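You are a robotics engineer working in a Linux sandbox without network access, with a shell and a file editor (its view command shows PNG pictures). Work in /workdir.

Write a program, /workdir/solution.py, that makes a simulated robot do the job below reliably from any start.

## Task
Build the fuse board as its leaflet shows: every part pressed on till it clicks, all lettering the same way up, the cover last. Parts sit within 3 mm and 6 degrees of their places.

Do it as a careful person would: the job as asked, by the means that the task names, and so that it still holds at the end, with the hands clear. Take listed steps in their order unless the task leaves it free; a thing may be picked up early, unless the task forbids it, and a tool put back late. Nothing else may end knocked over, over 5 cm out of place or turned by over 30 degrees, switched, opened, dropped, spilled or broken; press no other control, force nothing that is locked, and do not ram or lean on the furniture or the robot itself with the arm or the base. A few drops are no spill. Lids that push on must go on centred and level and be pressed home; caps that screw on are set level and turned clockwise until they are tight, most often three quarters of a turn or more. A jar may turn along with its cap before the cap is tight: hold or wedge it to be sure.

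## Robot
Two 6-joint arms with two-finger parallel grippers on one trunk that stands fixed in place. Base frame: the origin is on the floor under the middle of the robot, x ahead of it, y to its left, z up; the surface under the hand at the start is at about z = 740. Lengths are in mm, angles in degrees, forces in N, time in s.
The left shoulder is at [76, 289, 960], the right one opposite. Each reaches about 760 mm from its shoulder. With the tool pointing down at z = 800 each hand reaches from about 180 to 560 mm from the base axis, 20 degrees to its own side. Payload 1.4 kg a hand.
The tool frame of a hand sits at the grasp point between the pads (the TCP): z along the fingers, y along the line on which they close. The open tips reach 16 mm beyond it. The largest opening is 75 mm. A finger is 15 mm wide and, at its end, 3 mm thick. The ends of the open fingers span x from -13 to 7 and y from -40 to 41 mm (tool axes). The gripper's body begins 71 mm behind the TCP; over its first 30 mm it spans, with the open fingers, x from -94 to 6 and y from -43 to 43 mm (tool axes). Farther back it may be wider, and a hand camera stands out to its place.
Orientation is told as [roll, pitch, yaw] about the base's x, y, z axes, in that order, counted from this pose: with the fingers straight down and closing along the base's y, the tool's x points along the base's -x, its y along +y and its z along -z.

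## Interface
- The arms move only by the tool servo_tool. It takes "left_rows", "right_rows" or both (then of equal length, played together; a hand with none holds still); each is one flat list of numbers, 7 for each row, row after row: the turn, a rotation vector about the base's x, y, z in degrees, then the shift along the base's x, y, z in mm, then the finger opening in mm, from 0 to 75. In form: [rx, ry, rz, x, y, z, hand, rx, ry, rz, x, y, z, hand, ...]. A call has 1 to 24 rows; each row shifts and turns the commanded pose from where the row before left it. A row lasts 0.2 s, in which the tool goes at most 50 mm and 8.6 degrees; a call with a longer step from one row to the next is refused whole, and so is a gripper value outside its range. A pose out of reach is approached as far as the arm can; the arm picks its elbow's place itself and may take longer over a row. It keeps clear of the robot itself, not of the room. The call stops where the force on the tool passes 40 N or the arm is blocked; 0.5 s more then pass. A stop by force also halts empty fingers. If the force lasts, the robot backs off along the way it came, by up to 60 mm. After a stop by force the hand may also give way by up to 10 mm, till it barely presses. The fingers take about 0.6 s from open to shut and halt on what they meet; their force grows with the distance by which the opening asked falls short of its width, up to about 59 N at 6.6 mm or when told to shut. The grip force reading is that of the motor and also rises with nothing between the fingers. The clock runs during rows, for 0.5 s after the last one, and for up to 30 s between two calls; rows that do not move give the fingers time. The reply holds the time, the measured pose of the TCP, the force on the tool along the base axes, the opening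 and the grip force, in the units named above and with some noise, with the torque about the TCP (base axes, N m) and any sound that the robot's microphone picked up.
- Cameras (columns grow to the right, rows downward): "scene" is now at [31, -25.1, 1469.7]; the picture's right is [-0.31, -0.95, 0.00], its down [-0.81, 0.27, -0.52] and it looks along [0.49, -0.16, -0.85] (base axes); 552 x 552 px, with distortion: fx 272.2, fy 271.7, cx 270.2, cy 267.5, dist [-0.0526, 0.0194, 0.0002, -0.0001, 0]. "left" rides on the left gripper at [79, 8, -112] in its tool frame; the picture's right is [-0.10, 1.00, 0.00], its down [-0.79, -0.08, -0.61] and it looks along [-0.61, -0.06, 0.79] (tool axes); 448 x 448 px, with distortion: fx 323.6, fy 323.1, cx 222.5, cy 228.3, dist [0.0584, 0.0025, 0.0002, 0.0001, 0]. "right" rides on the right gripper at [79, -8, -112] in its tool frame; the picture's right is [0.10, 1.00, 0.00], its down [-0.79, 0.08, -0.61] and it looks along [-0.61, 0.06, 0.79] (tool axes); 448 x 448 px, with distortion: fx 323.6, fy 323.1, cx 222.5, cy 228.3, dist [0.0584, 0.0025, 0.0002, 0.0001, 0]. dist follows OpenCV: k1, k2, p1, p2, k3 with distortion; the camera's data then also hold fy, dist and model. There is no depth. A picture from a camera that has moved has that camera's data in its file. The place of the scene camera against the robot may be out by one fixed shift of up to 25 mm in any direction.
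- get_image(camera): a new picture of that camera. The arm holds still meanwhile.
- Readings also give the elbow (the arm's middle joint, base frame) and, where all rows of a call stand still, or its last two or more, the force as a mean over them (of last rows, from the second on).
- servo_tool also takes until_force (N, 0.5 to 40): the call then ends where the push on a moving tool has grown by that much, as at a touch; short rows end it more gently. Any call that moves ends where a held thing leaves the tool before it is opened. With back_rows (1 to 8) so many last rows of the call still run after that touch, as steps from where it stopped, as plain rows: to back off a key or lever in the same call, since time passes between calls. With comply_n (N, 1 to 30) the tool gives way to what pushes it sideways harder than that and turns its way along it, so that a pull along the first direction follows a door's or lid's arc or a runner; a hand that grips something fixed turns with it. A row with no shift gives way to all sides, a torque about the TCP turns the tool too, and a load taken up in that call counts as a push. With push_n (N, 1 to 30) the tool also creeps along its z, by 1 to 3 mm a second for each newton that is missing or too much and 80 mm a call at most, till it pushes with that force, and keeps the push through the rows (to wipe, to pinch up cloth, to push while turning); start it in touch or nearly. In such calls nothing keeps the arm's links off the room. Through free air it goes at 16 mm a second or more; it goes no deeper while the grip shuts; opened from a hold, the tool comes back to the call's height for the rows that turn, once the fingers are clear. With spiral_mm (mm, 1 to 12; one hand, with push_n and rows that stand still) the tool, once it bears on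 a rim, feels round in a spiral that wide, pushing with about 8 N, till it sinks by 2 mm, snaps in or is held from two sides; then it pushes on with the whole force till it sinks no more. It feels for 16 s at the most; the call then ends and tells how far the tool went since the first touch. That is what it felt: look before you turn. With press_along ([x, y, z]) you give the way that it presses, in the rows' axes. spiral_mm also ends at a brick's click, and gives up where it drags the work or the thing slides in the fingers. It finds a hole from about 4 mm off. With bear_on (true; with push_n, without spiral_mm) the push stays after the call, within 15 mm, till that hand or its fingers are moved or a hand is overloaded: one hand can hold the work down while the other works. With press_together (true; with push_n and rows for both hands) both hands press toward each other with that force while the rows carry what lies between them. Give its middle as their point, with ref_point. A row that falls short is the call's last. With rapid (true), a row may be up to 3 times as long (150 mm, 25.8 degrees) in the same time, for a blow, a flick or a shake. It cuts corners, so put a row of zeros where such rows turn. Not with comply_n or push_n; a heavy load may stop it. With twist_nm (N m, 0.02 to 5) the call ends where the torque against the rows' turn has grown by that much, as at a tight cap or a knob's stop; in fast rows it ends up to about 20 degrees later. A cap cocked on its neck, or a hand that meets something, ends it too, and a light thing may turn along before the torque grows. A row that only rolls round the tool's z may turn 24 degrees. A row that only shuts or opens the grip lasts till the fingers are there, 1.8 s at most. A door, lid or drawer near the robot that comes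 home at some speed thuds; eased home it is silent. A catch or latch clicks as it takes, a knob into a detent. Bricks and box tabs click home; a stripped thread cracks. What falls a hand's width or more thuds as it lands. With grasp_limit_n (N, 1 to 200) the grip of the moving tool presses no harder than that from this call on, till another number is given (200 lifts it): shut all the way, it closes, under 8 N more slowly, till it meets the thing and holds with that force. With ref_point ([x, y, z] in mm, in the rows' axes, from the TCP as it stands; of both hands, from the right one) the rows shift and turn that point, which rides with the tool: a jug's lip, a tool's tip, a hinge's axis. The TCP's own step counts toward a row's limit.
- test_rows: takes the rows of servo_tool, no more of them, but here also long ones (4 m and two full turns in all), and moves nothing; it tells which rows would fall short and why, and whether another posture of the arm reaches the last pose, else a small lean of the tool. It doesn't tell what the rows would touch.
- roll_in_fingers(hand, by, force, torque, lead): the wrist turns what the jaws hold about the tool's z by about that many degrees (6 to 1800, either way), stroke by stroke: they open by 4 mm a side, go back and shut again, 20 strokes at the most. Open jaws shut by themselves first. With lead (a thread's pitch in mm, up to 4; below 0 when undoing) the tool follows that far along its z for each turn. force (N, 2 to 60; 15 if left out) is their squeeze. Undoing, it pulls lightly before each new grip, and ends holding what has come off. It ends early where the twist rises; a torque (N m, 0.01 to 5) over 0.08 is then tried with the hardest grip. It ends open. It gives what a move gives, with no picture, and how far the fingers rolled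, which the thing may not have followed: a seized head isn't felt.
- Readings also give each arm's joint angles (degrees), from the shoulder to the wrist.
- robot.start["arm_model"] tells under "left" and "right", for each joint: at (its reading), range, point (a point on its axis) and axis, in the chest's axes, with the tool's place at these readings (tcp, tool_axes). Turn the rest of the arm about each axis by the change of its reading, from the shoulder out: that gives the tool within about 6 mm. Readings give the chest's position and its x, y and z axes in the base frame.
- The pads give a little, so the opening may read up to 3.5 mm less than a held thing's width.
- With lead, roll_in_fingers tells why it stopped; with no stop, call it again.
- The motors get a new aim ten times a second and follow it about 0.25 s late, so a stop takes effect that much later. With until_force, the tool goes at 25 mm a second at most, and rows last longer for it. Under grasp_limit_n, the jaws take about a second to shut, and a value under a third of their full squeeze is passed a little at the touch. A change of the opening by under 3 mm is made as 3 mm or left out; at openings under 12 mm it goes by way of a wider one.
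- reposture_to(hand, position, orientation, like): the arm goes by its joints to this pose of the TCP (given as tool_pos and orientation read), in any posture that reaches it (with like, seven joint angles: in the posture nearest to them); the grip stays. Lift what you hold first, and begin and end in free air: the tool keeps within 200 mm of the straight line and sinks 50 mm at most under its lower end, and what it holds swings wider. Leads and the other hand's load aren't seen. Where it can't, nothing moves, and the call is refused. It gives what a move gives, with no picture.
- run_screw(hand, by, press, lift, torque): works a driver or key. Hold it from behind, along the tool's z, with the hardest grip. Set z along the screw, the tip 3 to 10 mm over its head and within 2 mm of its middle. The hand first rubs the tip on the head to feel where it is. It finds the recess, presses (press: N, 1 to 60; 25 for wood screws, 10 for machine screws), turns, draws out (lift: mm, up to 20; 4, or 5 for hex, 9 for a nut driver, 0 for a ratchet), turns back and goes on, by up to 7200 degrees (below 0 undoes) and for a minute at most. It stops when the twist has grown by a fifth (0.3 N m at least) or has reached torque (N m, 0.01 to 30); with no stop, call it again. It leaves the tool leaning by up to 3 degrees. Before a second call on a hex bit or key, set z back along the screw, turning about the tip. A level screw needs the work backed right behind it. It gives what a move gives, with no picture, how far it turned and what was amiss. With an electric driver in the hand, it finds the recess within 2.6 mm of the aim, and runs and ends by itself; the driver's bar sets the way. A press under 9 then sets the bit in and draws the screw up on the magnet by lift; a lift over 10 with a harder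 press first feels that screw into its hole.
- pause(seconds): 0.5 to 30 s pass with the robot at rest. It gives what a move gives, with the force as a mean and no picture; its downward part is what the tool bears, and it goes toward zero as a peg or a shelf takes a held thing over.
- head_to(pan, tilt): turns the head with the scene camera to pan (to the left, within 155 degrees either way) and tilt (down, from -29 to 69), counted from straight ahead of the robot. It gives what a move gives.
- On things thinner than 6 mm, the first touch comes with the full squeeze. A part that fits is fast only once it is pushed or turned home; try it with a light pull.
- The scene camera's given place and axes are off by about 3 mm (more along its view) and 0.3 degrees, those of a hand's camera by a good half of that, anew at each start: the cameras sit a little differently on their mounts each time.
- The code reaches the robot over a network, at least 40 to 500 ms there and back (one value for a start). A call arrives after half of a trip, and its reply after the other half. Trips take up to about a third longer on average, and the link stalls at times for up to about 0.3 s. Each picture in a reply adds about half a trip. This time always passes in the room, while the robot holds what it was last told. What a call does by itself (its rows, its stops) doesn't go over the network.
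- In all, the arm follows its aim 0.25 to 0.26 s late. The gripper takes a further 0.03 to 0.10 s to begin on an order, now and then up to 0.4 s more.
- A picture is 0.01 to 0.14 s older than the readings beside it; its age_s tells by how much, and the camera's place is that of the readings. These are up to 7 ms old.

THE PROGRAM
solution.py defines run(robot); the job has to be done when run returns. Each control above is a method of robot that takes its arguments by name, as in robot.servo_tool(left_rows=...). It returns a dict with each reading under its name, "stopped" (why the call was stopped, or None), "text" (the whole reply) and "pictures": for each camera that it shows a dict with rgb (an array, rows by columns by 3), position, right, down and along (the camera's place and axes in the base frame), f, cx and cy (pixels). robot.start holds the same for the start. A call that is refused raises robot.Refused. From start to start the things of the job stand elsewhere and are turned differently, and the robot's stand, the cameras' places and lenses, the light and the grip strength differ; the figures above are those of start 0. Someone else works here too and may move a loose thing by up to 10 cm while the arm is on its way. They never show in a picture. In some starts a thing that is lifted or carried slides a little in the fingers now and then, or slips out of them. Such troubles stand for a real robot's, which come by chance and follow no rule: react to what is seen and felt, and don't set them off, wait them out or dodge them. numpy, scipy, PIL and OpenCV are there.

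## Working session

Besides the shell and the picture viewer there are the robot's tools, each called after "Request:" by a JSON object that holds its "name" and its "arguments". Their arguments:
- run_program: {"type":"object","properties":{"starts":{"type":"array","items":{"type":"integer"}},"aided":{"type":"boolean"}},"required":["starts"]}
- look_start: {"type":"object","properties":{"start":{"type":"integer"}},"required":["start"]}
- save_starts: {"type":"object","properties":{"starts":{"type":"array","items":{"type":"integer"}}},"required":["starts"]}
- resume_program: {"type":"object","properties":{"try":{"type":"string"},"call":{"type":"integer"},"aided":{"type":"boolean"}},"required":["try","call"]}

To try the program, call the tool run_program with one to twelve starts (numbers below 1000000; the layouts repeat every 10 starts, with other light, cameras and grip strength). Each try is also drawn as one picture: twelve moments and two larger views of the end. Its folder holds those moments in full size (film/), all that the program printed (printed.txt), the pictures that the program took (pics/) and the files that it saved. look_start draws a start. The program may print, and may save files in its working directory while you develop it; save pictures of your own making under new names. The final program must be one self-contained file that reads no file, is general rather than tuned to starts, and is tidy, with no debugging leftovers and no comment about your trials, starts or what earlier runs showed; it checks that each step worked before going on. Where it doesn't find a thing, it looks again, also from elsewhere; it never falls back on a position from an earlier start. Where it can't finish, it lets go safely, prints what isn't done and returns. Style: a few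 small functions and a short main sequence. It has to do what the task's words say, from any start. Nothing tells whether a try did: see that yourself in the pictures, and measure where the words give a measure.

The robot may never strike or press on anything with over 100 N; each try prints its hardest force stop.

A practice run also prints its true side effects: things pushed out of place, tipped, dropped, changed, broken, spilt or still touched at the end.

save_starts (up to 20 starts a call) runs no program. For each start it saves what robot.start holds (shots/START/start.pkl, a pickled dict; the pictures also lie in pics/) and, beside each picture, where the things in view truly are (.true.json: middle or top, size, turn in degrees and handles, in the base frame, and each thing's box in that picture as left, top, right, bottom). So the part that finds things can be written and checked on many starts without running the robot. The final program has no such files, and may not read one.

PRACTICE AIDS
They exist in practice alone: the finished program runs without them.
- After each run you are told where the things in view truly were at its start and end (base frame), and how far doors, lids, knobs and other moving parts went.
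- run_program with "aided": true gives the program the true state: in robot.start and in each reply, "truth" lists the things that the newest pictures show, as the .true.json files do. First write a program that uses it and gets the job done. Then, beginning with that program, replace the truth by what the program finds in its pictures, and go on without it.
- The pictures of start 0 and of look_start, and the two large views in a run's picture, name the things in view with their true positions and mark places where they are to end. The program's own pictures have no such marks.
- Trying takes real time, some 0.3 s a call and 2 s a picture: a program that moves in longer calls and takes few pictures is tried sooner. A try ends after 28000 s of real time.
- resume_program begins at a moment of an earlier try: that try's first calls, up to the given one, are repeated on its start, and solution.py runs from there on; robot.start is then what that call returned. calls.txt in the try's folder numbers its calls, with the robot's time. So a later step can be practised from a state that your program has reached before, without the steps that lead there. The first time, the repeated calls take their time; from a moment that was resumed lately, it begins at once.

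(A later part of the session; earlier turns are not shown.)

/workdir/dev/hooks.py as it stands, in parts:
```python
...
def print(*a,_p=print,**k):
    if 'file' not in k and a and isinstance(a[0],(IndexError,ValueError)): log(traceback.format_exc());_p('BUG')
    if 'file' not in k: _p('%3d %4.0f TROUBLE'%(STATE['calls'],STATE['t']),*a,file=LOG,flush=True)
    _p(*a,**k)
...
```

Request:
{"name": "run_program", "arguments": {"starts": [412,413,414,415,416,417,418,419,420,421,422,423], "aided": false}}

```text
start 412: the program ran to its end; ended at 1721 s after 789 calls; force stops 0; side effects: none; picture: runs/076_start412/film.png
truly, at the start (base frame, mm): fuse board back middle [516.0, -132.0, 752.0], turned -90.0 degrees; blue neutral bar middle [307.0, -69.0, 746.0], turned -166.0 degrees; green earth bar middle [360.0, -177.0, 746.0], turned 74.0 degrees; main isolator middle [659.0, -378.0, 758.0], turned 103.0 degrees; fault current breaker middle [538.0, -324.0, 758.0], turned 38.0 degrees; yellow lever breaker middle [468.0, 123.0, 778.0], turned -94.0 degrees; blue lever breaker middle [592.0, 87.0, 778.0], turned -73.0 degrees; black lever breaker middle [529.0, 15.0, 778.0], turned -76.0 degrees; black lever breaker middle [408.0, 19.0, 778.0], turned -107.0 degrees; green lever breaker middle [556.0, 212.0, 778.0], turned -79.0 degrees; green lever breaker middle [363.0, 118.0, 778.0], turned -124.0 degrees; fuse board cover middle [379.0, -423.0, 771.0], turned -95.0 degrees; screw foot middle [405.0, 410.0, 766.0], turned -90.0 degrees; screw foot middle [485.0, 410.0, 766.0], turned -90.0 degrees; screw foot middle [405.0, 330.0, 766.0], turned -90.0 degrees; thick pine block middle [445.0, 370.0, 753.0], turned -90.0 degrees
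truly, at the end (base frame, mm): fuse board back middle [523.0, -132.0, 752.0], turned -92.0 degrees; main isolator middle [525.0, -60.0, 783.0], turned -91.0 degrees; fault current breaker middle [524.0, -96.0, 783.0], turned -91.0 degrees; yellow lever breaker middle [523.0, -123.0, 783.0], turned -91.0 degrees; blue lever breaker middle [523.0, -141.0, 783.0], turned -91.0 degrees; black lever breaker middle [522.0, -177.0, 783.0], turned -92.0 degrees; black lever breaker middle [522.0, -159.0, 783.0], turned -91.0 degrees; green lever breaker middle [520.0, -213.0, 783.0], turned -92.0 degrees; green lever breaker middle [521.0, -195.0, 783.0], turned -92.0 degrees; fuse board cover middle [523.0, -132.0, 784.0], turned 88.0 degrees; screw foot middle [405.0, 410.0, 766.0], turned -90.0 degrees; screw foot middle [405.0, 330.0, 766.0], turned -90.0 degrees; thick pine block middle [445.0, 370.0, 753.0], turned -90.0 degrees; screw foot middle [485.0, 410.0, 766.0], turned -90.0 degrees; screw foot middle [485.0, 330.0, 766.0], turned -90.0 degrees; cabinet floor panel middle [464.0, 650.0, 749.0], turned -90.0 degrees
the right arm stopped in row 7 (right hand): the held thing left the tool; the commanded pose is now the measured one
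the left arm stopped in row 6 (left hand): the held thing left the tool; the commanded pose is now the measured one
the green breaker does not click
The fuse board is built.

start 413: the program ran to its end; ended at 1320 s after 642 calls; force stops 1, the hardest at 40 N; side effects: none; picture: runs/076_start413/film.png
truly, at the start (base frame, mm): fuse board back middle [448.0, -156.0, 752.0], turned 164.0 degrees; blue neutral bar middle [272.0, -144.0, 746.0], turned -123.0 degrees; green earth bar middle [257.0, 26.0, 746.0], turned 20.0 degrees; main isolator middle [502.0, -526.0, 758.0], turned -12.0 degrees; fault current breaker middle [523.0, -359.0, 758.0], turned -161.0 degrees; yellow lever breaker middle [369.0, 36.0, 778.0], turned -100.0 degrees; blue lever breaker middle [595.0, 52.0, 778.0], turned -102.0 degrees; black lever breaker middle [545.0, -7.0, 778.0], turned -82.0 degrees; black lever breaker middle [430.0, -12.0, 778.0], turned -95.0 degrees; green lever breaker middle [489.0, 151.0, 778.0], turned -52.0 degrees; green lever breaker middle [389.0, 108.0, 778.0], turned -66.0 degrees; fuse board cover middle [346.0, -449.0, 771.0], turned -83.0 degrees; screw foot middle [355.0, 280.0, 766.0], turned -90.0 degrees; screw foot middle [435.0, 280.0, 766.0], turned -90.0 degrees; thick pine block middle [395.0, 320.0, 753.0], turned -90.0 degrees; screw foot middle [355.0, 360.0, 766.0], turned -90.0 degrees
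truly, at the end (base frame, mm): fuse board back middle [441.0, -179.0, 752.0], turned 106.0 degrees; blue neutral bar middle [396.0, -239.0, 757.0], turned 105.0 degrees; green earth bar middle [372.0, -152.0, 757.0], turned 106.0 degrees; main isolator middle [461.0, -249.0, 783.0], turned 106.0 degrees; fault current breaker middle [451.0, -214.0, 783.0], turned 106.0 degrees; yellow lever breaker middle [444.0, -188.0, 783.0], turned 105.0 degrees; blue lever breaker middle [439.0, -171.0, 783.0], turned 105.0 degrees; black lever breaker middle [429.0, -136.0, 783.0], turned 105.0 degrees; black lever breaker middle [434.0, -153.0, 783.0], turned 105.0 degrees; green lever breaker middle [420.0, -101.0, 783.0], turned 105.0 degrees; green lever breaker middle [424.0, -119.0, 783.0], turned 105.0 degrees; fuse board cover middle [441.0, -179.0, 784.0], turned 106.0 degrees; screw foot middle [355.0, 360.0, 766.0], turned -90.0 degrees; screw foot middle [355.0, 280.0, 766.0], turned -90.0 degrees; screw foot middle [435.0, 360.0, 766.0], turned -90.0 degrees; thick pine block middle [395.0, 320.0, 753.0], turned -90.0 degrees
The fuse board is built.

start 414: the program ran to its end; ended at 1490 s after 758 calls; force stops 0; side effects: none; picture: runs/076_start414/film.png
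truly, at the start (base frame, mm): fuse board back middle [369.0, -137.0, 752.0], turned -93.0 degrees; blue neutral bar middle [230.0, 25.0, 746.0], turned -180.0 degrees; green earth bar middle [481.0, -299.0, 746.0], turned -58.0 degrees; main isolator middle [476.0, -404.0, 758.0], turned -93.0 degrees; fault current breaker middle [518.0, -143.0, 758.0], turned 12.0 degrees; yellow lever breaker middle [274.0, 121.0, 778.0], turned -91.0 degrees; blue lever breaker middle [494.0, 99.0, 778.0], turned -89.0 degrees; black lever breaker middle [480.0, 58.0, 778.0], turned -79.0 degrees; black lever breaker middle [352.0, 43.0, 778.0], turned -53.0 degrees; green lever breaker middle [467.0, 153.0, 778.0], turned -66.0 degrees; green lever breaker middle [345.0, 186.0, 778.0], turned -91.0 degrees; fuse board cover middle [301.0, -424.0, 771.0], turned -82.0 degrees; screw foot middle [305.0, 330.0, 766.0], turned -90.0 degrees; screw foot middle [385.0, 330.0, 766.0], turned -90.0 degrees; leg socket middle [480.0, 317.0, 759.0], turned -93.0 degrees; thick pine block middle [345.0, 370.0, 753.0], turned -90.0 degrees
truly, at the end (base frame, mm): fuse board back middle [360.0, -149.0, 752.0], turned -72.0 degrees; blue neutral bar middle [403.0, -87.0, 757.0], turned -72.0 degrees; main isolator middle [338.0, -80.0, 783.0], turned -71.0 degrees; fault current breaker middle [349.0, -114.0, 783.0], turned -72.0 degrees; yellow lever breaker middle [357.0, -140.0, 783.0], turned -72.0 degrees; blue lever breaker middle [363.0, -157.0, 783.0], turned -73.0 degrees; black lever breaker middle [368.0, -174.0, 783.0], turned -73.0 degrees; black lever breaker middle [374.0, -191.0, 783.0], turned -73.0 degrees; green lever breaker middle [385.0, -226.0, 783.0], turned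 -73.0 degrees; green lever breaker middle [380.0, -208.0, 783.0], turned -73.0 degrees; fuse board cover middle [360.0, -149.0, 784.0], turned -72.0 degrees; screw foot middle [305.0, 410.0, 766.0], turned -90.0 degrees; screw foot middle [305.0, 330.0, 766.0], turned -90.0 degrees; screw foot middle [385.0, 410.0, 766.0], turned -90.0 degrees; thick pine block middle [345.0, 370.0, 753.0], turned -90.0 degrees; screw foot middle [385.0, 330.0, 766.0], turned -90.0 degrees
The fuse board is built.

start 415: the program ran to its end; ended at 1289 s after 683 calls; force stops 0; side effects: none; picture: runs/076_start415/film.png
truly, at the start (base frame, mm): fuse board back middle [470.0, -163.0, 752.0], turned 77.0 degrees; blue neutral bar middle [281.0, 12.0, 746.0], turned -88.0 degrees; green earth bar middle [255.0, -134.0, 746.0], turned -126.0 degrees; main isolator middle [670.0, -446.0, 758.0], turned 136.0 degrees; fault current breaker middle [265.0, -255.0, 758.0], turned -116.0 degrees; yellow lever breaker middle [341.0, 105.0, 778.0], turned -105.0 degrees; blue lever breaker middle [499.0, 92.0, 778.0], turned -92.0 degrees; black lever breaker middle [538.0, 9.0, 778.0], turned -63.0 degrees; black lever breaker middle [407.0, 18.0, 778.0], turned -90.0 degrees; green lever breaker middle [547.0, 200.0, 778.0], turned -121.0 degrees; green lever breaker middle [364.0, 205.0, 778.0], turned -72.0 degrees; fuse board cover middle [325.0, -422.0, 771.0], turned -90.0 degrees; screw foot middle [355.0, 410.0, 766.0], turned -90.0 degrees; screw foot middle [355.0, 330.0, 766.0], turned -90.0 degrees; screw foot middle [435.0, 410.0, 766.0], turned -90.0 degrees; thick pine block middle [395.0, 370.0, 753.0], turned -90.0 degrees
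truly, at the end (base frame, mm): fuse board back middle [417.0, -158.0, 752.0], turned 109.0 degrees; main isolator middle [440.0, -227.0, 783.0], turned 110.0 degrees; fault current breaker middle [428.0, -193.0, 783.0], turned 109.0 degrees; yellow lever breaker middle [420.0, -167.0, 783.0], turned 108.0 degrees; blue lever breaker middle [414.0, -150.0, 783.0], turned 108.0 degrees; black lever breaker middle [402.0, -116.0, 783.0], turned 108.0 degrees; black lever breaker middle [408.0, -133.0, 783.0], turned 108.0 degrees; green lever breaker middle [391.0, -82.0, 783.0], turned 109.0 degrees; green lever breaker middle [396.0, -99.0, 783.0], turned 108.0 degrees; fuse board cover middle [417.0, -158.0, 784.0], turned 109.0 degrees; screw foot middle [355.0, 410.0, 766.0], turned -90.0 degrees; screw foot middle [355.0, 330.0, 766.0], turned -90.0 degrees; screw foot middle [435.0, 410.0, 766.0], turned -90.0 degrees; thick pine block middle [395.0, 370.0, 753.0], turned -90.0 degrees; screw foot middle [435.0, 330.0, 766.0], turned -90.0 degrees; cabinet floor panel middle [414.0, 650.0, 749.0], turned -90.0 degrees
The fuse board is built.

start 416: the program ran to its end; ended at 1373 s after 713 calls; force stops 1, the hardest at 40 N; side effects: none; picture: runs/076_start416/film.png
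truly, at the start (base frame, mm): fuse board back middle [512.0, -153.0, 752.0], turned -94.0 degrees; blue neutral bar middle [313.0, -216.0, 746.0], turned -146.0 degrees; green earth bar middle [348.0, -103.0, 746.0], turned -32.0 degrees; main isolator middle [597.0, -469.0, 758.0], turned -47.0 degrees; fault current breaker middle [609.0, -326.0, 758.0], turned -178.0 degrees; yellow lever breaker middle [355.0, 86.0, 778.0], turned -70.0 degrees; blue lever breaker middle [539.0, 102.0, 778.0], turned -70.0 degrees; black lever breaker middle [572.0, 36.0, 778.0], turned -81.0 degrees; black lever breaker middle [411.0, 9.0, 778.0], turned -91.0 degrees; green lever breaker middle [654.0, 179.0, 778.0], turned -89.0 degrees; green lever breaker middle [557.0, 176.0, 778.0], turned -53.0 degrees; fuse board cover middle [391.0, -425.0, 771.0], turned -81.0 degrees; screw foot middle [405.0, 410.0, 766.0], turned -90.0 degrees; screw foot middle [485.0, 410.0, 766.0], turned -90.0 degrees; screw foot middle [405.0, 330.0, 766.0], turned -90.0 degrees; thick pine block middle [445.0, 370.0, 753.0], turned -90.0 degrees
truly, at the end (base frame, mm): fuse board back middle [465.0, -137.0, 752.0], turned -77.0 degrees; main isolator middle [449.0, -67.0, 783.0], turned -76.0 degrees; fault current breaker middle [457.0, -102.0, 783.0], turned -76.0 degrees; yellow lever breaker middle [463.0, -128.0, 783.0], turned -77.0 degrees; blue lever breaker middle [467.0, -146.0, 783.0], turned -78.0 degrees; black lever breaker middle [475.0, -181.0, 783.0], turned -78.0 degrees; black lever breaker middle [471.0, -163.0, 783.0], turned -78.0 degrees; green lever breaker middle [483.0, -216.0, 783.0], turned -78.0 degrees; green lever breaker middle [479.0, -198.0, 783.0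], turned -78.0 degrees; fuse board cover middle [465.0, -137.0, 784.0], turned 103.0 degrees; screw foot middle [405.0, 410.0, 766.0], turned -90.0 degrees; screw foot middle [405.0, 330.0, 766.0], turned -90.0 degrees; thick pine block middle [445.0, 370.0, 753.0], turned -90.0 degrees; screw foot middle [485.0, 410.0, 766.0], turned -90.0 degrees; screw foot middle [485.0, 330.0, 766.0], turned -90.0 degrees; cabinet floor panel middle [464.0, 650.0, 749.0], turned -90.0 degrees
the blue neutral bar is not as expected
the blue neutral bar is held too low
the main isolator is not where it should be
no way is found to take the main isolator
The fuse board is built.

start 417: the program ran to its end; ended at 1370 s after 702 calls; force stops 0; side effects: none; picture: runs/076_start417/film.png
truly, at the start (base frame, mm): fuse board back middle [494.0, -150.0, 752.0], turned 1.0 degrees; blue neutral bar middle [333.0, -211.0, 746.0], turned -89.0 degrees; green earth bar middle [321.0, -3.0, 746.0], turned -167.0 degrees; main isolator middle [585.0, -462.0, 758.0], turned 102.0 degrees; fault current breaker middle [569.0, -316.0, 758.0], turned 20.0 degrees; yellow lever breaker middle [456.0, -19.0, 778.0], turned -83.0 degrees; blue lever breaker middle [558.0, 104.0, 778.0], turned -113.0 degrees; black lever breaker middle [591.0, -12.0, 778.0], turned -107.0 degrees; black lever breaker middle [418.0, 74.0, 778.0], turned -66.0 degrees; green lever breaker middle [719.0, 132.0, 778.0], turned -63.0 degrees; green lever breaker middle [517.0, 46.0, 778.0], turned -101.0 degrees; fuse board cover middle [370.0, -415.0, 771.0], turned 82.0 degrees; screw foot middle [405.0, 410.0, 766.0], turned -90.0 degrees; screw foot middle [405.0, 330.0,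 766.0], turned -90.0 degrees; thick pine block middle [445.0, 370.0, 753.0], turned -90.0 degrees; screw foot middle [485.0, 410.0, 766.0], turned -90.0 degrees
truly, at the end (base frame, mm): fuse board back middle [485.0, -162.0, 752.0], turned -81.0 degrees; main isolator middle [474.0, -91.0, 783.0], turned -80.0 degrees; fault current breaker middle [480.0, -127.0, 783.0], turned -80.0 degrees; yellow lever breaker middle [484.0, -153.0, 783.0], turned -81.0 degrees; blue lever breaker middle [487.0, -171.0, 783.0], turned -81.0 degrees; black lever breaker middle [493.0, -207.0, 783.0], turned -82.0 degrees; black lever breaker middle [490.0, -189.0, 783.0], turned -82.0 degrees; green lever breaker middle [498.0, -242.0, 783.0], turned -82.0 degrees; green lever breaker middle [495.0, -224.0, 783.0], turned -82.0 degrees; fuse board cover middle [485.0, -162.0, 784.0], turned -81.0 degrees; screw foot middle [405.0, 410.0, 766.0], turned -90.0 degrees; screw foot middle [405.0, 330.0, 766.0], turned -90.0 degrees; thick pine block middle [445.0, 370.0, 753.0], turned -90.0 degrees; screw foot middle [485.0, 410.0, 766.0], turned -90.0 degrees; screw foot middle [485.0, 330.0, 766.0], turned -90.0 degrees; cabinet floor panel middle [464.0, 650.0, 749.0], turned -90.0 degrees
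the green earth bar is not as expected
the left arm is off its way
The fuse board is built.

start 418: the program ran to its end; ended at 1623 s after 745 calls; force stops 0; side effects: none; picture: runs/076_start418/film.png
truly, at the start (base frame, mm): fuse board back middle [409.0, -131.0, 752.0], turned -85.0 degrees; blue neutral bar middle [544.0, -35.0, 746.0], turned -70.0 degrees; green earth bar middle [272.0, -206.0, 746.0], turned -108.0 degrees; main isolator middle [539.0, -502.0, 758.0], turned -68.0 degrees; fault current breaker middle [501.0, -314.0, 758.0], turned 124.0 degrees; yellow lever breaker middle [269.0, 92.0, 778.0], turned -104.0 degrees; blue lever breaker middle [425.0, 80.0, 778.0], turned -73.0 degrees; black lever breaker middle [527.0, 45.0, 778.0], turned -80.0 degrees; black lever breaker middle [419.0, 22.0, 778.0], turned -93.0 degrees; green lever breaker middle [472.0, 156.0, 778.0], turned -63.0 degrees; green lever breaker middle [375.0, 162.0, 778.0], turned -98.0 degrees; fuse board cover middle [329.0, -420.0, 771.0], turned -101.0 degrees; screw foot middle [355.0, 410.0, 766.0], turned -90.0 degrees; screw foot middle [355.0, 330.0, 766.0], turned -90.0 degrees; thick pine block middle [395.0, 370.0, 753.0], turned -90.0 degrees; screw foot middle [435.0, 410.0, 766.0], turned -90.0 degrees
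truly, at the end (base frame, mm): fuse board back middle [440.0, -150.0, 752.0], turned -77.0 degrees; main isolator middle [424.0, -80.0, 783.0], turned -77.0 degrees; fault current breaker middle [432.0, -115.0, 783.0], turned -77.0 degrees; yellow lever breaker middle [438.0, -142.0, 783.0], turned -78.0 degrees; blue lever breaker middle [442.0, -159.0, 783.0], turned -78.0 degrees; black lever breaker middle [449.0, -194.0, 783.0], turned -79.0 degrees; black lever breaker middle [445.0, -177.0, 783.0], turned -79.0 degrees; green lever breaker middle [453.0, -212.0, 783.0], turned -79.0 degrees; green lever breaker middle [457.0, -229.0, 783.0], turned -78.0 degrees; fuse board cover middle [440.0, -150.0, 784.0], turned 102.0 degrees; screw foot middle [355.0, 410.0, 766.0], turned -90.0 degrees; screw foot middle [355.0, 330.0, 766.0], turned -90.0 degrees; thick pine block middle [395.0, 370.0, 753.0], turned -90.0 degrees; screw foot middle [435.0, 410.0, 766.0], turned -90.0 degrees; screw foot middle [435.0, 330.0, 766.0], turned -90.0 degrees; cabinet floor panel middle [414.0, 650.0, 749.0], turned -90.0 degrees
the left arm stopped in row 5 (left hand): the held thing left the tool; the commanded pose is now the measured one
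the green breaker is not as expected
The fuse board is built.

start 419: the program ran to its end; ended at 1531 s after 685 calls; force stops 0; side effects: none; picture: runs/076_start419/film.png
truly, at the start (base frame, mm): fuse board back middle [482.0, -199.0, 752.0], turned -179.0 degrees; blue neutral bar middle [341.0, -33.0, 746.0], turned 104.0 degrees; green earth bar middle [331.0, -210.0, 746.0], turned 96.0 degrees; main isolator middle [641.0, -478.0, 758.0], turned 171.0 degrees; fault current breaker middle [540.0, -437.0, 758.0], turned 8.0 degrees; yellow lever breaker middle [404.0, 81.0, 778.0], turned -77.0 degrees; blue lever breaker middle [586.0, 86.0, 778.0], turned -104.0 degrees; black lever breaker middle [504.0, 40.0, 778.0], turned -92.0 degrees; black lever breaker middle [476.0, -42.0, 778.0], turned -122.0 degrees; green lever breaker middle [486.0, 214.0, 778.0], turned -69.0 degrees; green lever breaker middle [441.0, 156.0, 778.0], turned -100.0 degrees; fuse board cover middle [388.0, -430.0, 771.0], turned -84.0 degrees; screw foot middle [405.0, 410.0, 766.0], turned -90.0 degrees; screw foot middle [405.0, 330.0, 766.0], turned -90.0 degrees; thick pine block middle [445.0, 370.0, 753.0], turned -90.0 degrees; screw foot middle [485.0, 410.0, 766.0], turned -90.0 degrees
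truly, at the end (base frame, mm): fuse board back middle [519.0, -212.0, 752.0], turned 110.0 degrees; green earth bar middle [447.0, -191.0, 757.0], turned 111.0 degrees; main isolator middle [544.0, -280.0, 783.0], turned 111.0 degrees; fault current breaker middle [532.0, -246.0, 783.0], turned 110.0 degrees; yellow lever breaker middle [522.0, -220.0, 783.0], turned 109.0 degrees; blue lever breaker middle [516.0, -204.0, 783.0], turned 110.0 degrees; black lever breaker middle [504.0, -170.0, 783.0], turned 110.0 degrees; black lever breaker middle [510.0, -187.0, 783.0], turned 110.0 degrees; green lever breaker middle [491.0, -136.0, 783.0], turned 110.0 degrees; green lever breaker middle [497.0, -153.0, 783.0], turned 110.0 degrees; fuse board cover middle [519.0, -212.0, 784.0], turned 110.0 degrees; screw foot middle [405.0, 410.0, 766.0], turned -90.0 degrees; screw foot middle [405.0, 330.0, 766.0], turned -90.0 degrees; thick pine block middle [445.0, 370.0, 753.0], turned -90.0 degrees; screw foot middle [485.0, 410.0, 766.0], turned -90.0 degrees; screw foot middle [485.0, 330.0, 766.0], turned -90.0 degrees
the green earth bar is not where it should be
The fuse board is built.

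start 420: the program ran to its end; ended at 1539 s after 711 calls; force stops 0; side effects: none; picture: runs/076_start420/film.png
truly, at the start (base frame, mm): fuse board back middle [454.0, -106.0, 752.0], turned 174.0 degrees; blue neutral bar middle [355.0, -254.0, 746.0], turned 179.0 degrees; green earth bar middle [474.0, -263.0, 746.0], turned -151.0 degrees; main isolator middle [581.0, -471.0, 758.0], turned -115.0 degrees; yellow lever breaker middle [358.0, 87.0, 778.0], turned -67.0 degrees; blue lever breaker middle [517.0, 88.0, 778.0], turned -87.0 degrees; black lever breaker middle [508.0, 35.0, 778.0], turned -103.0 degrees; black lever breaker middle [382.0, 20.0, 778.0], turned -101.0 degrees; green lever breaker middle [594.0, 204.0, 778.0], turned -80.0 degrees; green lever breaker middle [441.0, 187.0, 778.0], turned -61.0 degrees; fuse board cover middle [370.0, -433.0, 771.0], turned -88.0 degrees; screw foot middle [405.0, 330.0, 766.0], turned -90.0 degrees; screw foot middle [485.0, 330.0, 766.0], turned -90.0 degrees; thick pine block middle [445.0, 370.0, 753.0], turned -90.0 degrees; screw foot middle [405.0, 410.0, 766.0], turned -90.0 degrees; screw foot middle [485.0, 410.0, 766.0], turned -90.0 degrees
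truly, at the end (base frame, mm): fuse board back middle [437.0, -120.0, 752.0], turned 107.0 degrees; main isolator middle [458.0, -189.0, 783.0], turned 108.0 degrees; fault current breaker middle [447.0, -154.0, 783.0], turned 108.0 degrees; yellow lever breaker middle [439.0, -129.0, 783.0], turned 107.0 degrees; blue lever breaker middle [434.0, -111.0, 783.0], turned 107.0 degrees; black lever breaker middle [423.0, -77.0, 783.0], turned 107.0 degrees; black lever breaker middle [429.0, -94.0, 783.0], turned 107.0 degrees; green lever breaker middle [413.0, -43.0, 783.0], turned 107.0 degrees; green lever breaker middle [418.0, -60.0, 783.0], turned 107.0 degrees; fuse board cover middle [437.0, -120.0, 784.0], turned -73.0 degrees; screw foot middle [405.0, 410.0, 766.0], turned -90.0 degrees; screw foot middle [405.0, 330.0, 766.0], turned -90.0 degrees; thick pine block middle [445.0, 370.0, 753.0], turned -90.0 degrees; screw foot middle [485.0, 410.0, 766.0], turned -90.0 degrees; screw foot middle [485.0, 330.0, 766.0], turned -90.0 degrees; cabinet floor panel middle [464.0, 650.0, 749.0], turned -90.0 degrees
the left arm stopped in row 6 (left hand): the held thing left the tool; the commanded pose is now the measured one
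The fuse board is built.

start 421: the program ran to its end; ended at 1491 s after 709 calls; force stops 0; side effects: none; picture: runs/076_start421/film.png
truly, at the start (base frame, mm): fuse board back middle [473.0, -194.0, 752.0], turned -92.0 degrees; blue neutral bar middle [498.0, -413.0, 746.0], turned 82.0 degrees; green earth bar middle [554.0, 128.0, 746.0], turned 30.0 degrees; main isolator middle [630.0, -574.0, 758.0], turned 95.0 degrees; fault current breaker middle [590.0, -383.0, 758.0], turned 140.0 degrees; yellow lever breaker middle [361.0, 28.0, 778.0], turned -103.0 degrees; blue lever breaker middle [501.0, 53.0, 778.0], turned -99.0 degrees; black lever breaker middle [606.0, -44.0, 778.0], turned -73.0 degrees; black lever breaker middle [466.0, -6.0, 778.0], turned -79.0 degrees; green lever breaker middle [691.0, 60.0, 778.0], turned -64.0 degrees; green lever breaker middle [340.0, 114.0, 778.0], turned -104.0 degrees; fuse board cover middle [364.0, -456.0, 771.0], turned -75.0 degrees; screw foot middle [405.0, 360.0, 766.0], turned -90.0 degrees; screw foot middle [405.0, 280.0, 766.0], turned -90.0 degrees; thick pine block middle [445.0, 320.0, 753.0], turned -90.0 degrees; screw foot middle [485.0, 360.0, 766.0], turned -90.0 degrees
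truly, at the end (base frame, mm): fuse board back middle [475.0, -193.0, 752.0], turned -94.0 degrees; main isolator middle [480.0, -121.0, 783.0], turned -93.0 degrees; fault current breaker middle [478.0, -157.0, 783.0], turned -94.0 degrees; yellow lever breaker middle [475.0, -184.0, 783.0], turned -94.0 degrees; blue lever breaker middle [474.0, -202.0, 783.0], turned -94.0 degrees; black lever breaker middle [471.0, -238.0, 783.0], turned -95.0 degrees; black lever breaker middle [473.0, -220.0, 783.0], turned -95.0 degrees; green lever breaker middle [469.0, -273.0, 783.0], turned -96.0 degrees; green lever breaker middle [470.0, -256.0, 783.0], turned -95.0 degrees; fuse board cover middle [475.0, -193.0, 784.0], turned 85.0 degrees; screw foot middle [405.0, 360.0, 766.0], turned -90.0 degrees; screw foot middle [405.0, 280.0, 766.0], turned -90.0 degrees; screw foot middle [485.0, 360.0, 766.0], turned -90.0 degrees; thick pine block middle [445.0, 320.0, 753.0], turned -90.0 degrees; cabinet floor panel middle [464.0, 600.0, 749.0], turned -90.0 degrees; screw foot middle [485.0, 280.0, 766.0], turned -90.0 degrees
the right arm stopped in row 14 (right hand): the held thing left the tool; the commanded pose is now the measured one
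the left arm stopped in row 5 (left hand): the held thing left the tool; the commanded pose is now the measured one
The fuse board is built.

start 422: the program ran to its end; ended at 1467 s after 759 calls; force stops 0; side effects: none; picture: runs/076_start422/film.png
truly, at the start (base frame, mm): fuse board back middle [516.0, -132.0, 752.0], turned -90.0 degrees; blue neutral bar middle [307.0, -69.0, 746.0], turned -166.0 degrees; green earth bar middle [360.0, -177.0, 746.0], turned 74.0 degrees; fault current breaker middle [538.0, -324.0, 758.0], turned 38.0 degrees; yellow lever breaker middle [468.0, 123.0, 778.0], turned -94.0 degrees; blue lever breaker middle [592.0, 87.0, 778.0], turned -73.0 degrees; black lever breaker middle [529.0, 15.0, 778.0], turned -76.0 degrees; black lever breaker middle [408.0, 19.0, 778.0], turned -107.0 degrees; green lever breaker middle [363.0, 118.0, 778.0], turned -124.0 degrees; fuse board cover middle [379.0, -423.0, 771.0], turned -95.0 degrees; screw foot middle [405.0, 330.0, 766.0], turned -90.0 degrees; screw foot middle [485.0, 330.0, 766.0], turned -90.0 degrees; thick pine block middle [445.0, 370.0, 753.0], turned -90.0 degrees; screw foot middle [405.0, 410.0, 766.0], turned -90.0 degrees; screw foot middle [485.0, 410.0, 766.0], turned -90.0 degrees; leg socket middle [580.0, 317.0, 759.0], turned -93.0 degrees
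truly, at the end (base frame, mm): fuse board back middle [500.0, -150.0, 752.0], turned -79.0 degrees; blue neutral bar middle [550.0, -94.0, 757.0], turned -79.0 degrees; main isolator middle [486.0, -79.0, 783.0], turned -78.0 degrees; fault current breaker middle [493.0, -114.0, 783.0], turned -79.0 degrees; yellow lever breaker middle [498.0, -141.0, 783.0], turned -79.0 degrees; blue lever breaker middle [502.0, -158.0, 783.0], turned -79.0 degrees; black lever breaker middle [509.0, -194.0, 783.0], turned -80.0 degrees; black lever breaker middle [506.0, -176.0, 783.0], turned -79.0 degrees; green lever breaker middle [516.0, -229.0, 783.0], turned -79.0 degrees; green lever breaker middle [513.0, -211.0, 783.0], turned -79.0 degrees; fuse board cover middle [500.0, -150.0, 784.0], turned 101.0 degrees; screw foot middle [405.0, 410.0, 766.0], turned -90.0 degrees; screw foot middle [405.0, 330.0, 766.0], turned -90.0 degrees; thick pine block middle [445.0, 370.0, 753.0], turned -90.0 degrees; screw foot middle [485.0, 410.0, 766.0], turned -90.0 degrees; screw foot middle [485.0, 330.0, 766.0], turned -90.0 degrees
the left arm stopped in row 1 (left hand): the held thing left the tool; the commanded pose is now the measured one
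the right arm stopped in row 6 (right hand): the held thing left the tool; the commanded pose is now the measured one
The fuse board is built.

start 423: the program ran to its end; ended at 1488 s after 715 calls; force stops 0; side effects: none; picture: runs/076_start423/film.png
truly, at the start (base frame, mm): fuse board back middle [448.0, -156.0, 752.0], turned 164.0 degrees; blue neutral bar middle [272.0, -144.0, 746.0], turned -123.0 degrees; green earth bar middle [257.0, 26.0, 746.0], turned 20.0 degrees; main isolator middle [502.0, -526.0, 758.0], turned -12.0 degrees; fault current breaker middle [523.0, -359.0, 758.0], turned -161.0 degrees; yellow lever breaker middle [369.0, 36.0, 778.0], turned -100.0 degrees; blue lever breaker middle [595.0, 52.0, 778.0], turned -102.0 degrees; black lever breaker middle [545.0, -7.0, 778.0], turned -82.0 degrees; black lever breaker middle [430.0, -12.0, 778.0], turned -95.0 degrees; green lever breaker middle [489.0, 151.0, 778.0], turned -52.0 degrees; green lever breaker middle [389.0, 108.0, 778.0], turned -66.0 degrees; fuse board cover middle [346.0, -449.0, 771.0], turned -83.0 degrees; screw foot middle [355.0, 280.0, 766.0], turned -90.0 degrees; screw foot middle [435.0, 280.0, 766.0], turned -90.0 degrees; thick pine block middle [395.0, 320.0, 753.0], turned -90.0 degrees; screw foot middle [355.0, 360.0, 766.0], turned -90.0 degrees
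truly, at the end (base frame, mm): fuse board back middle [446.0, -182.0, 752.0], turned 93.0 degrees; blue neutral bar middle [389.0, -230.0, 757.0], turned 93.0 degrees; green earth bar middle [384.0, -140.0, 757.0], turned 94.0 degrees; main isolator middle [450.0, -254.0, 783.0], turned 94.0 degrees; fault current breaker middle [448.0, -218.0, 783.0], turned 94.0 degrees; yellow lever breaker middle [447.0, -191.0, 783.0], turned 93.0 degrees; blue lever breaker middle [446.0, -173.0, 783.0], turned 93.0 degrees; black lever breaker middle [444.0, -137.0, 783.0], turned 93.0 degrees; black lever breaker middle [445.0, -155.0, 783.0], turned 93.0 degrees; green lever breaker middle [442.0, -101.0, 783.0], turned 93.0 degrees; green lever breaker middle [443.0, -119.0, 783.0], turned 93.0 degrees; fuse board cover middle [446.0, -182.0, 784.0], turned 93.0 degrees; screw foot middle [355.0, 360.0, 766.0], turned -90.0 degrees; screw foot middle [355.0, 280.0, 766.0], turned -90.0 degrees; screw foot middle [435.0, 360.0, 766.0], turned -90.0 degrees; thick pine block middle [395.0, 320.0, 753.0], turned -90.0 degrees
the right arm is off its way
the right arm stopped in row 9 (right hand): the held thing left the tool; the commanded pose is now the measured one
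The fuse board is built.
```

```bash
cd /workdir && cmp solution.py runs/076_start423/solution.py && cmp solution.py solution_076.py && echo same && cat > dev/measure076.py <<'E'
import numpy as np
# back; main, fault, yellow, blue, black, black, green, green; cover; bars where reported (x, y, yaw)
D={412:"523 -132 -92|525 -60 -91,524 -96 -91,523 -123 -91,523 -141 -91,522 -159 -91,522 -177 -92,521 -195 -92,520 -213 -92|523 -132 88|",
413:"441 -179 106|461 -249 106,451 -214 106,444 -188 105,439 -171 105,434 -153 105,429 -136 105,424 -119 105,420 -101 105|441 -179 106|-45 396 -239 105,45 372 -152 106",
414:"360 -149 -72|338 -80 -71,349 -114 -72,357 -140 -72,363 -157 -73,368 -174 -73,374 -191 -73,380 -208 -73,385 -226 -73|360 -149 -72|-45 403 -87 -72",
415:"417 -158 109|440 -227 110,428 -193 109,420 -167 108,414 -150 108,408 -133 108,402 -116 108,396 -99 108,391 -82 109|417 -158 109|",
416:"465 -137 -77|449 -67 -76,457 -102 -76,463 -128 -77,467 -146 -78,471 -163 -78,475 -181 -78,479 -198 -78,483 -216 -78|465 -137 103|",
417:"485 -162 -81|474 -91 -80,480 -127 -80,484 -153 -81,487 -171 -81,490 -189 -82,493 -207 -82,495 -224 -82,498 -242 -82|485 -162 -81|",
418:"440 -150 -77|424 -80 -77,432 -115 -77,438 -142 -78,442 -159 -78,445 -177 -79,449 -194 -79,453 -212 -79,457 -229 -78|440 -150 102|",
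419:"519 -212 110|544 -280 111,532 -246 110,522 -220 109,516 -204 110,510 -187 110,504 -170 110,497 -153 110,491 -136 110|519 -212 110|45 447 -191 111",
420:"437 -120 107|458 -189 108,447 -154 108,439 -129 107,434 -111 107,429 -94 107,423 -77 107,418 -60 107,413 -43 107|437 -120 -73|",
421:"475 -193 -94|480 -121 -93,478 -157 -94,475 -184 -94,474 -202 -94,473 -220 -95,471 -238 -95,470 -256 -95,469 -273 -96|475 -193 85|",
422:"500 -150 -79|486 -79 -78,493 -114 -79,498 -141 -79,502 -158 -79,506 -176 -79,509 -194 -80,513 -211 -79,516 -229 -79|500 -150 101|-45 550 -94 -79",
423:"446 -182 93|450 -254 94,448 -218 94,447 -191 93,446 -173 93,445 -155 93,444 -137 93,443 -119 93,442 -101 93|446 -182 93|-45 389 -230 93,45 384 -140 94"}
num=lambda s:[np.array(p.split(),float) for p in s.split(',') if p]
for n,s in D.items():
    (B,),M,(C,),bars=map(num,s.split('|'));a=np.radians(B[2]);R=np.array([[np.cos(a),-np.sin(a)],[np.sin(a),np.cos(a)]])
    items=[(m,(x,0),360) for m,x in zip(M,(-72,-36,-9,9,27,45,63,81))]+[(C,(0,0),180)]+[(b[1:],(b[0],60),180) for b in bars]
    print(n,'worst %.1f mm, %.0f deg'%(max(np.linalg.norm((p[:2]-B[:2])@R-seat) for p,seat,_ in items),max(abs((p[2]-B[2]+k/2)%k-k/2) for p,_,k in items)),'bars reported',len(bars))
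E
python3 dev/measure076.py; grep -c "left the tool" runs/076_*/printed.txt | tr '\n' ' '
python3 - <<'E'
import glob,cv2,numpy as np
ims=[]
for r in sorted(glob.glob('/workdir/runs/076_*')):
    fs=sorted((f for f in glob.glob(r+'/pics/*.png') if 'scene' not in f),key=lambda f:int(f.split('/')[-1].split('_')[0]))
    im=cv2.resize(cv2.imread(fs[-2]),(320,320));cv2.putText(im,r[-3:],(4,16),0,.55,(0,255,255),2);ims.append(im)
cv2.imwrite('/workdir/m.png',np.vstack([np.hstack(ims[i:i+4]) for i in (0,4,8)]))
E
```

```text
same
412 worst 0.6 mm, 1 deg bars reported 0
413 worst 1.3 mm, 1 deg bars reported 2
414 worst 1.1 mm, 1 deg bars reported 1
415 worst 1.2 mm, 1 deg bars reported 0
416 worst 0.4 mm, 1 deg bars reported 0
417 worst 1.1 mm, 1 deg bars reported 0
418 worst 1.3 mm, 2 deg bars reported 0
419 worst 0.8 mm, 1 deg bars reported 1
420 worst 0.8 mm, 1 deg bars reported 0
421 worst 0.9 mm, 2 deg bars reported 0
422 worst 1.3 mm, 1 deg bars reported 1
423 worst 0.6 mm, 1 deg bars reported 2
runs/076_start412/printed.txt:2 runs/076_start413/printed.txt:0 runs/076_start414/printed.txt:0 runs/076_start415/printed.txt:0 runs/076_start416/printed.txt:0 runs/076_start417/printed.txt:0 runs/076_start418/printed.txt:1 runs/076_start419/printed.txt:0 runs/076_start420/printed.txt:1 runs/076_start421/printed.txt:2 runs/076_start422/printed.txt:2 runs/076_start423/printed.txt:1 
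```

View /workdir/m.png

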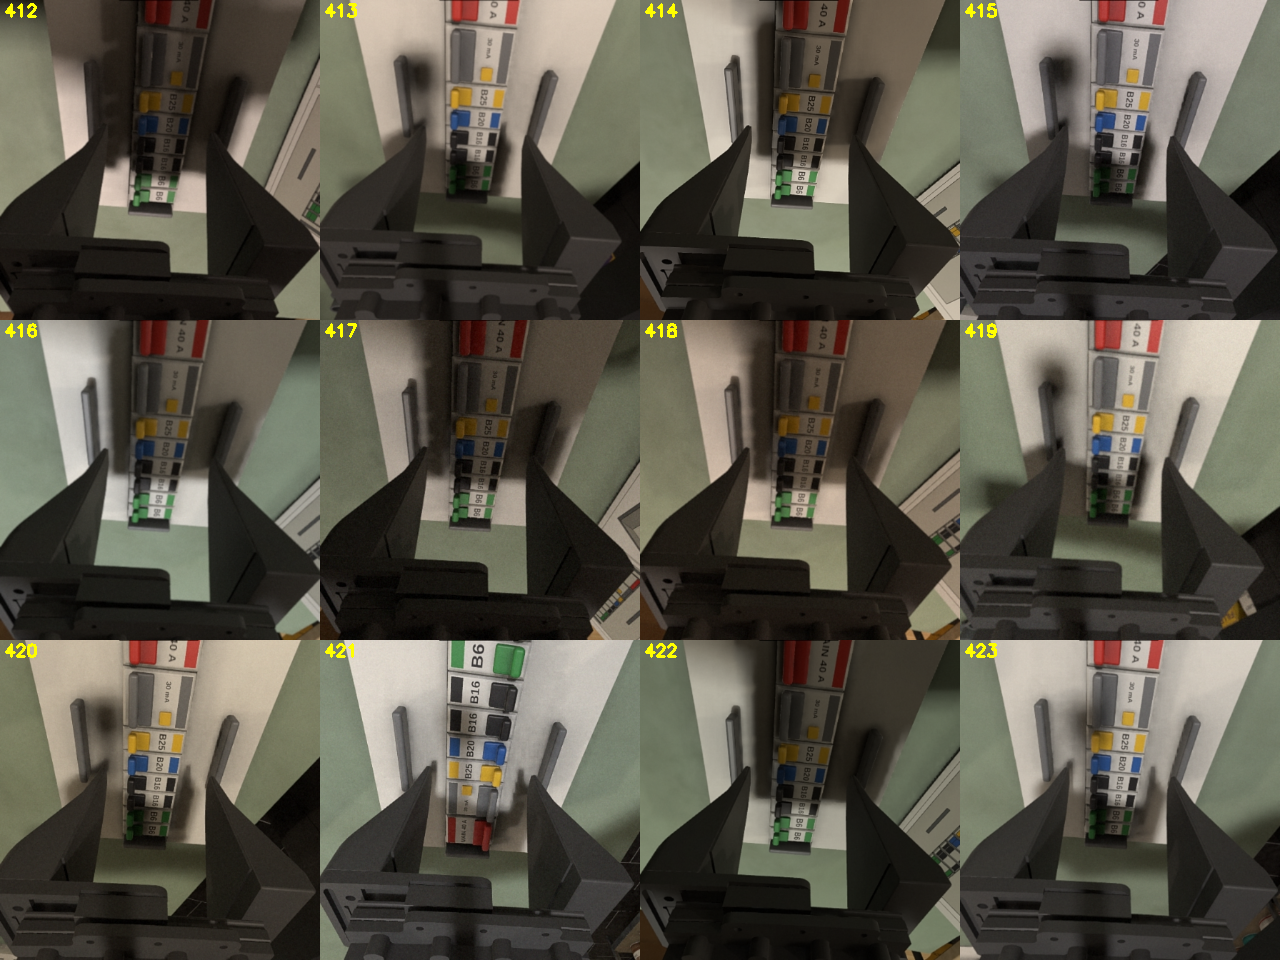

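```bash
cd /workdir && cmp solution.py solution_076.py && echo "identical to the run-076 build" ; python3 -m py_compile solution.py && echo compiles; wc solution.py; echo "--- file access / truth / debug leftovers:"; grep -nE "open\(|pickle|np\.load|imread|imwrite|\.save\(|truth|DEBUG|__file__" solution.py | cut -c1-160 | head; echo "--- imports:"; grep -nE "^(import|from) " solution.py; echo "--- run():"; sed -n '/^def run(/,$p' solution.py | cut -c1-170 | head -60; ls -d *076* */*076* 2>/dev/null | head
```

```text
identical to the run-076 build
compiles
 1684 10943 84558 solution.py
--- file access / truth / debug leftovers:
--- imports:
7:import itertools
8:from collections import Counter, namedtuple
10:import cv2
11:import numpy as np
12:from numpy.linalg import inv, norm
13:from scipy.optimize import least_squares
14:from scipy.spatial.transform import Rotation
--- run():
def run(robot):
    bench, moves = Bench(robot), Counter()
    while not bench.built and moves[len(bench.steps)] < (MOVES_PER_PART if bench.steps else CLOSING_TRIES):
        moves[len(bench.steps)] += 1
        attempt(work, bench)
    for _ in range(3):
        if attempt(clear_hands, bench):
            break
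    if bench.steps:
        print('Not fitted: ' + ', '.join(kind.name for kind, _ in bench.steps))
    else:
        print('The fuse board is built.' if bench.built else 'Not every part was heard to click.')
dev/measure076.py
runs/076_start412
runs/076_start413
runs/076_start414
runs/076_start415
runs/076_start416
runs/076_start417
runs/076_start418
runs/076_start419
runs/076_start420
```

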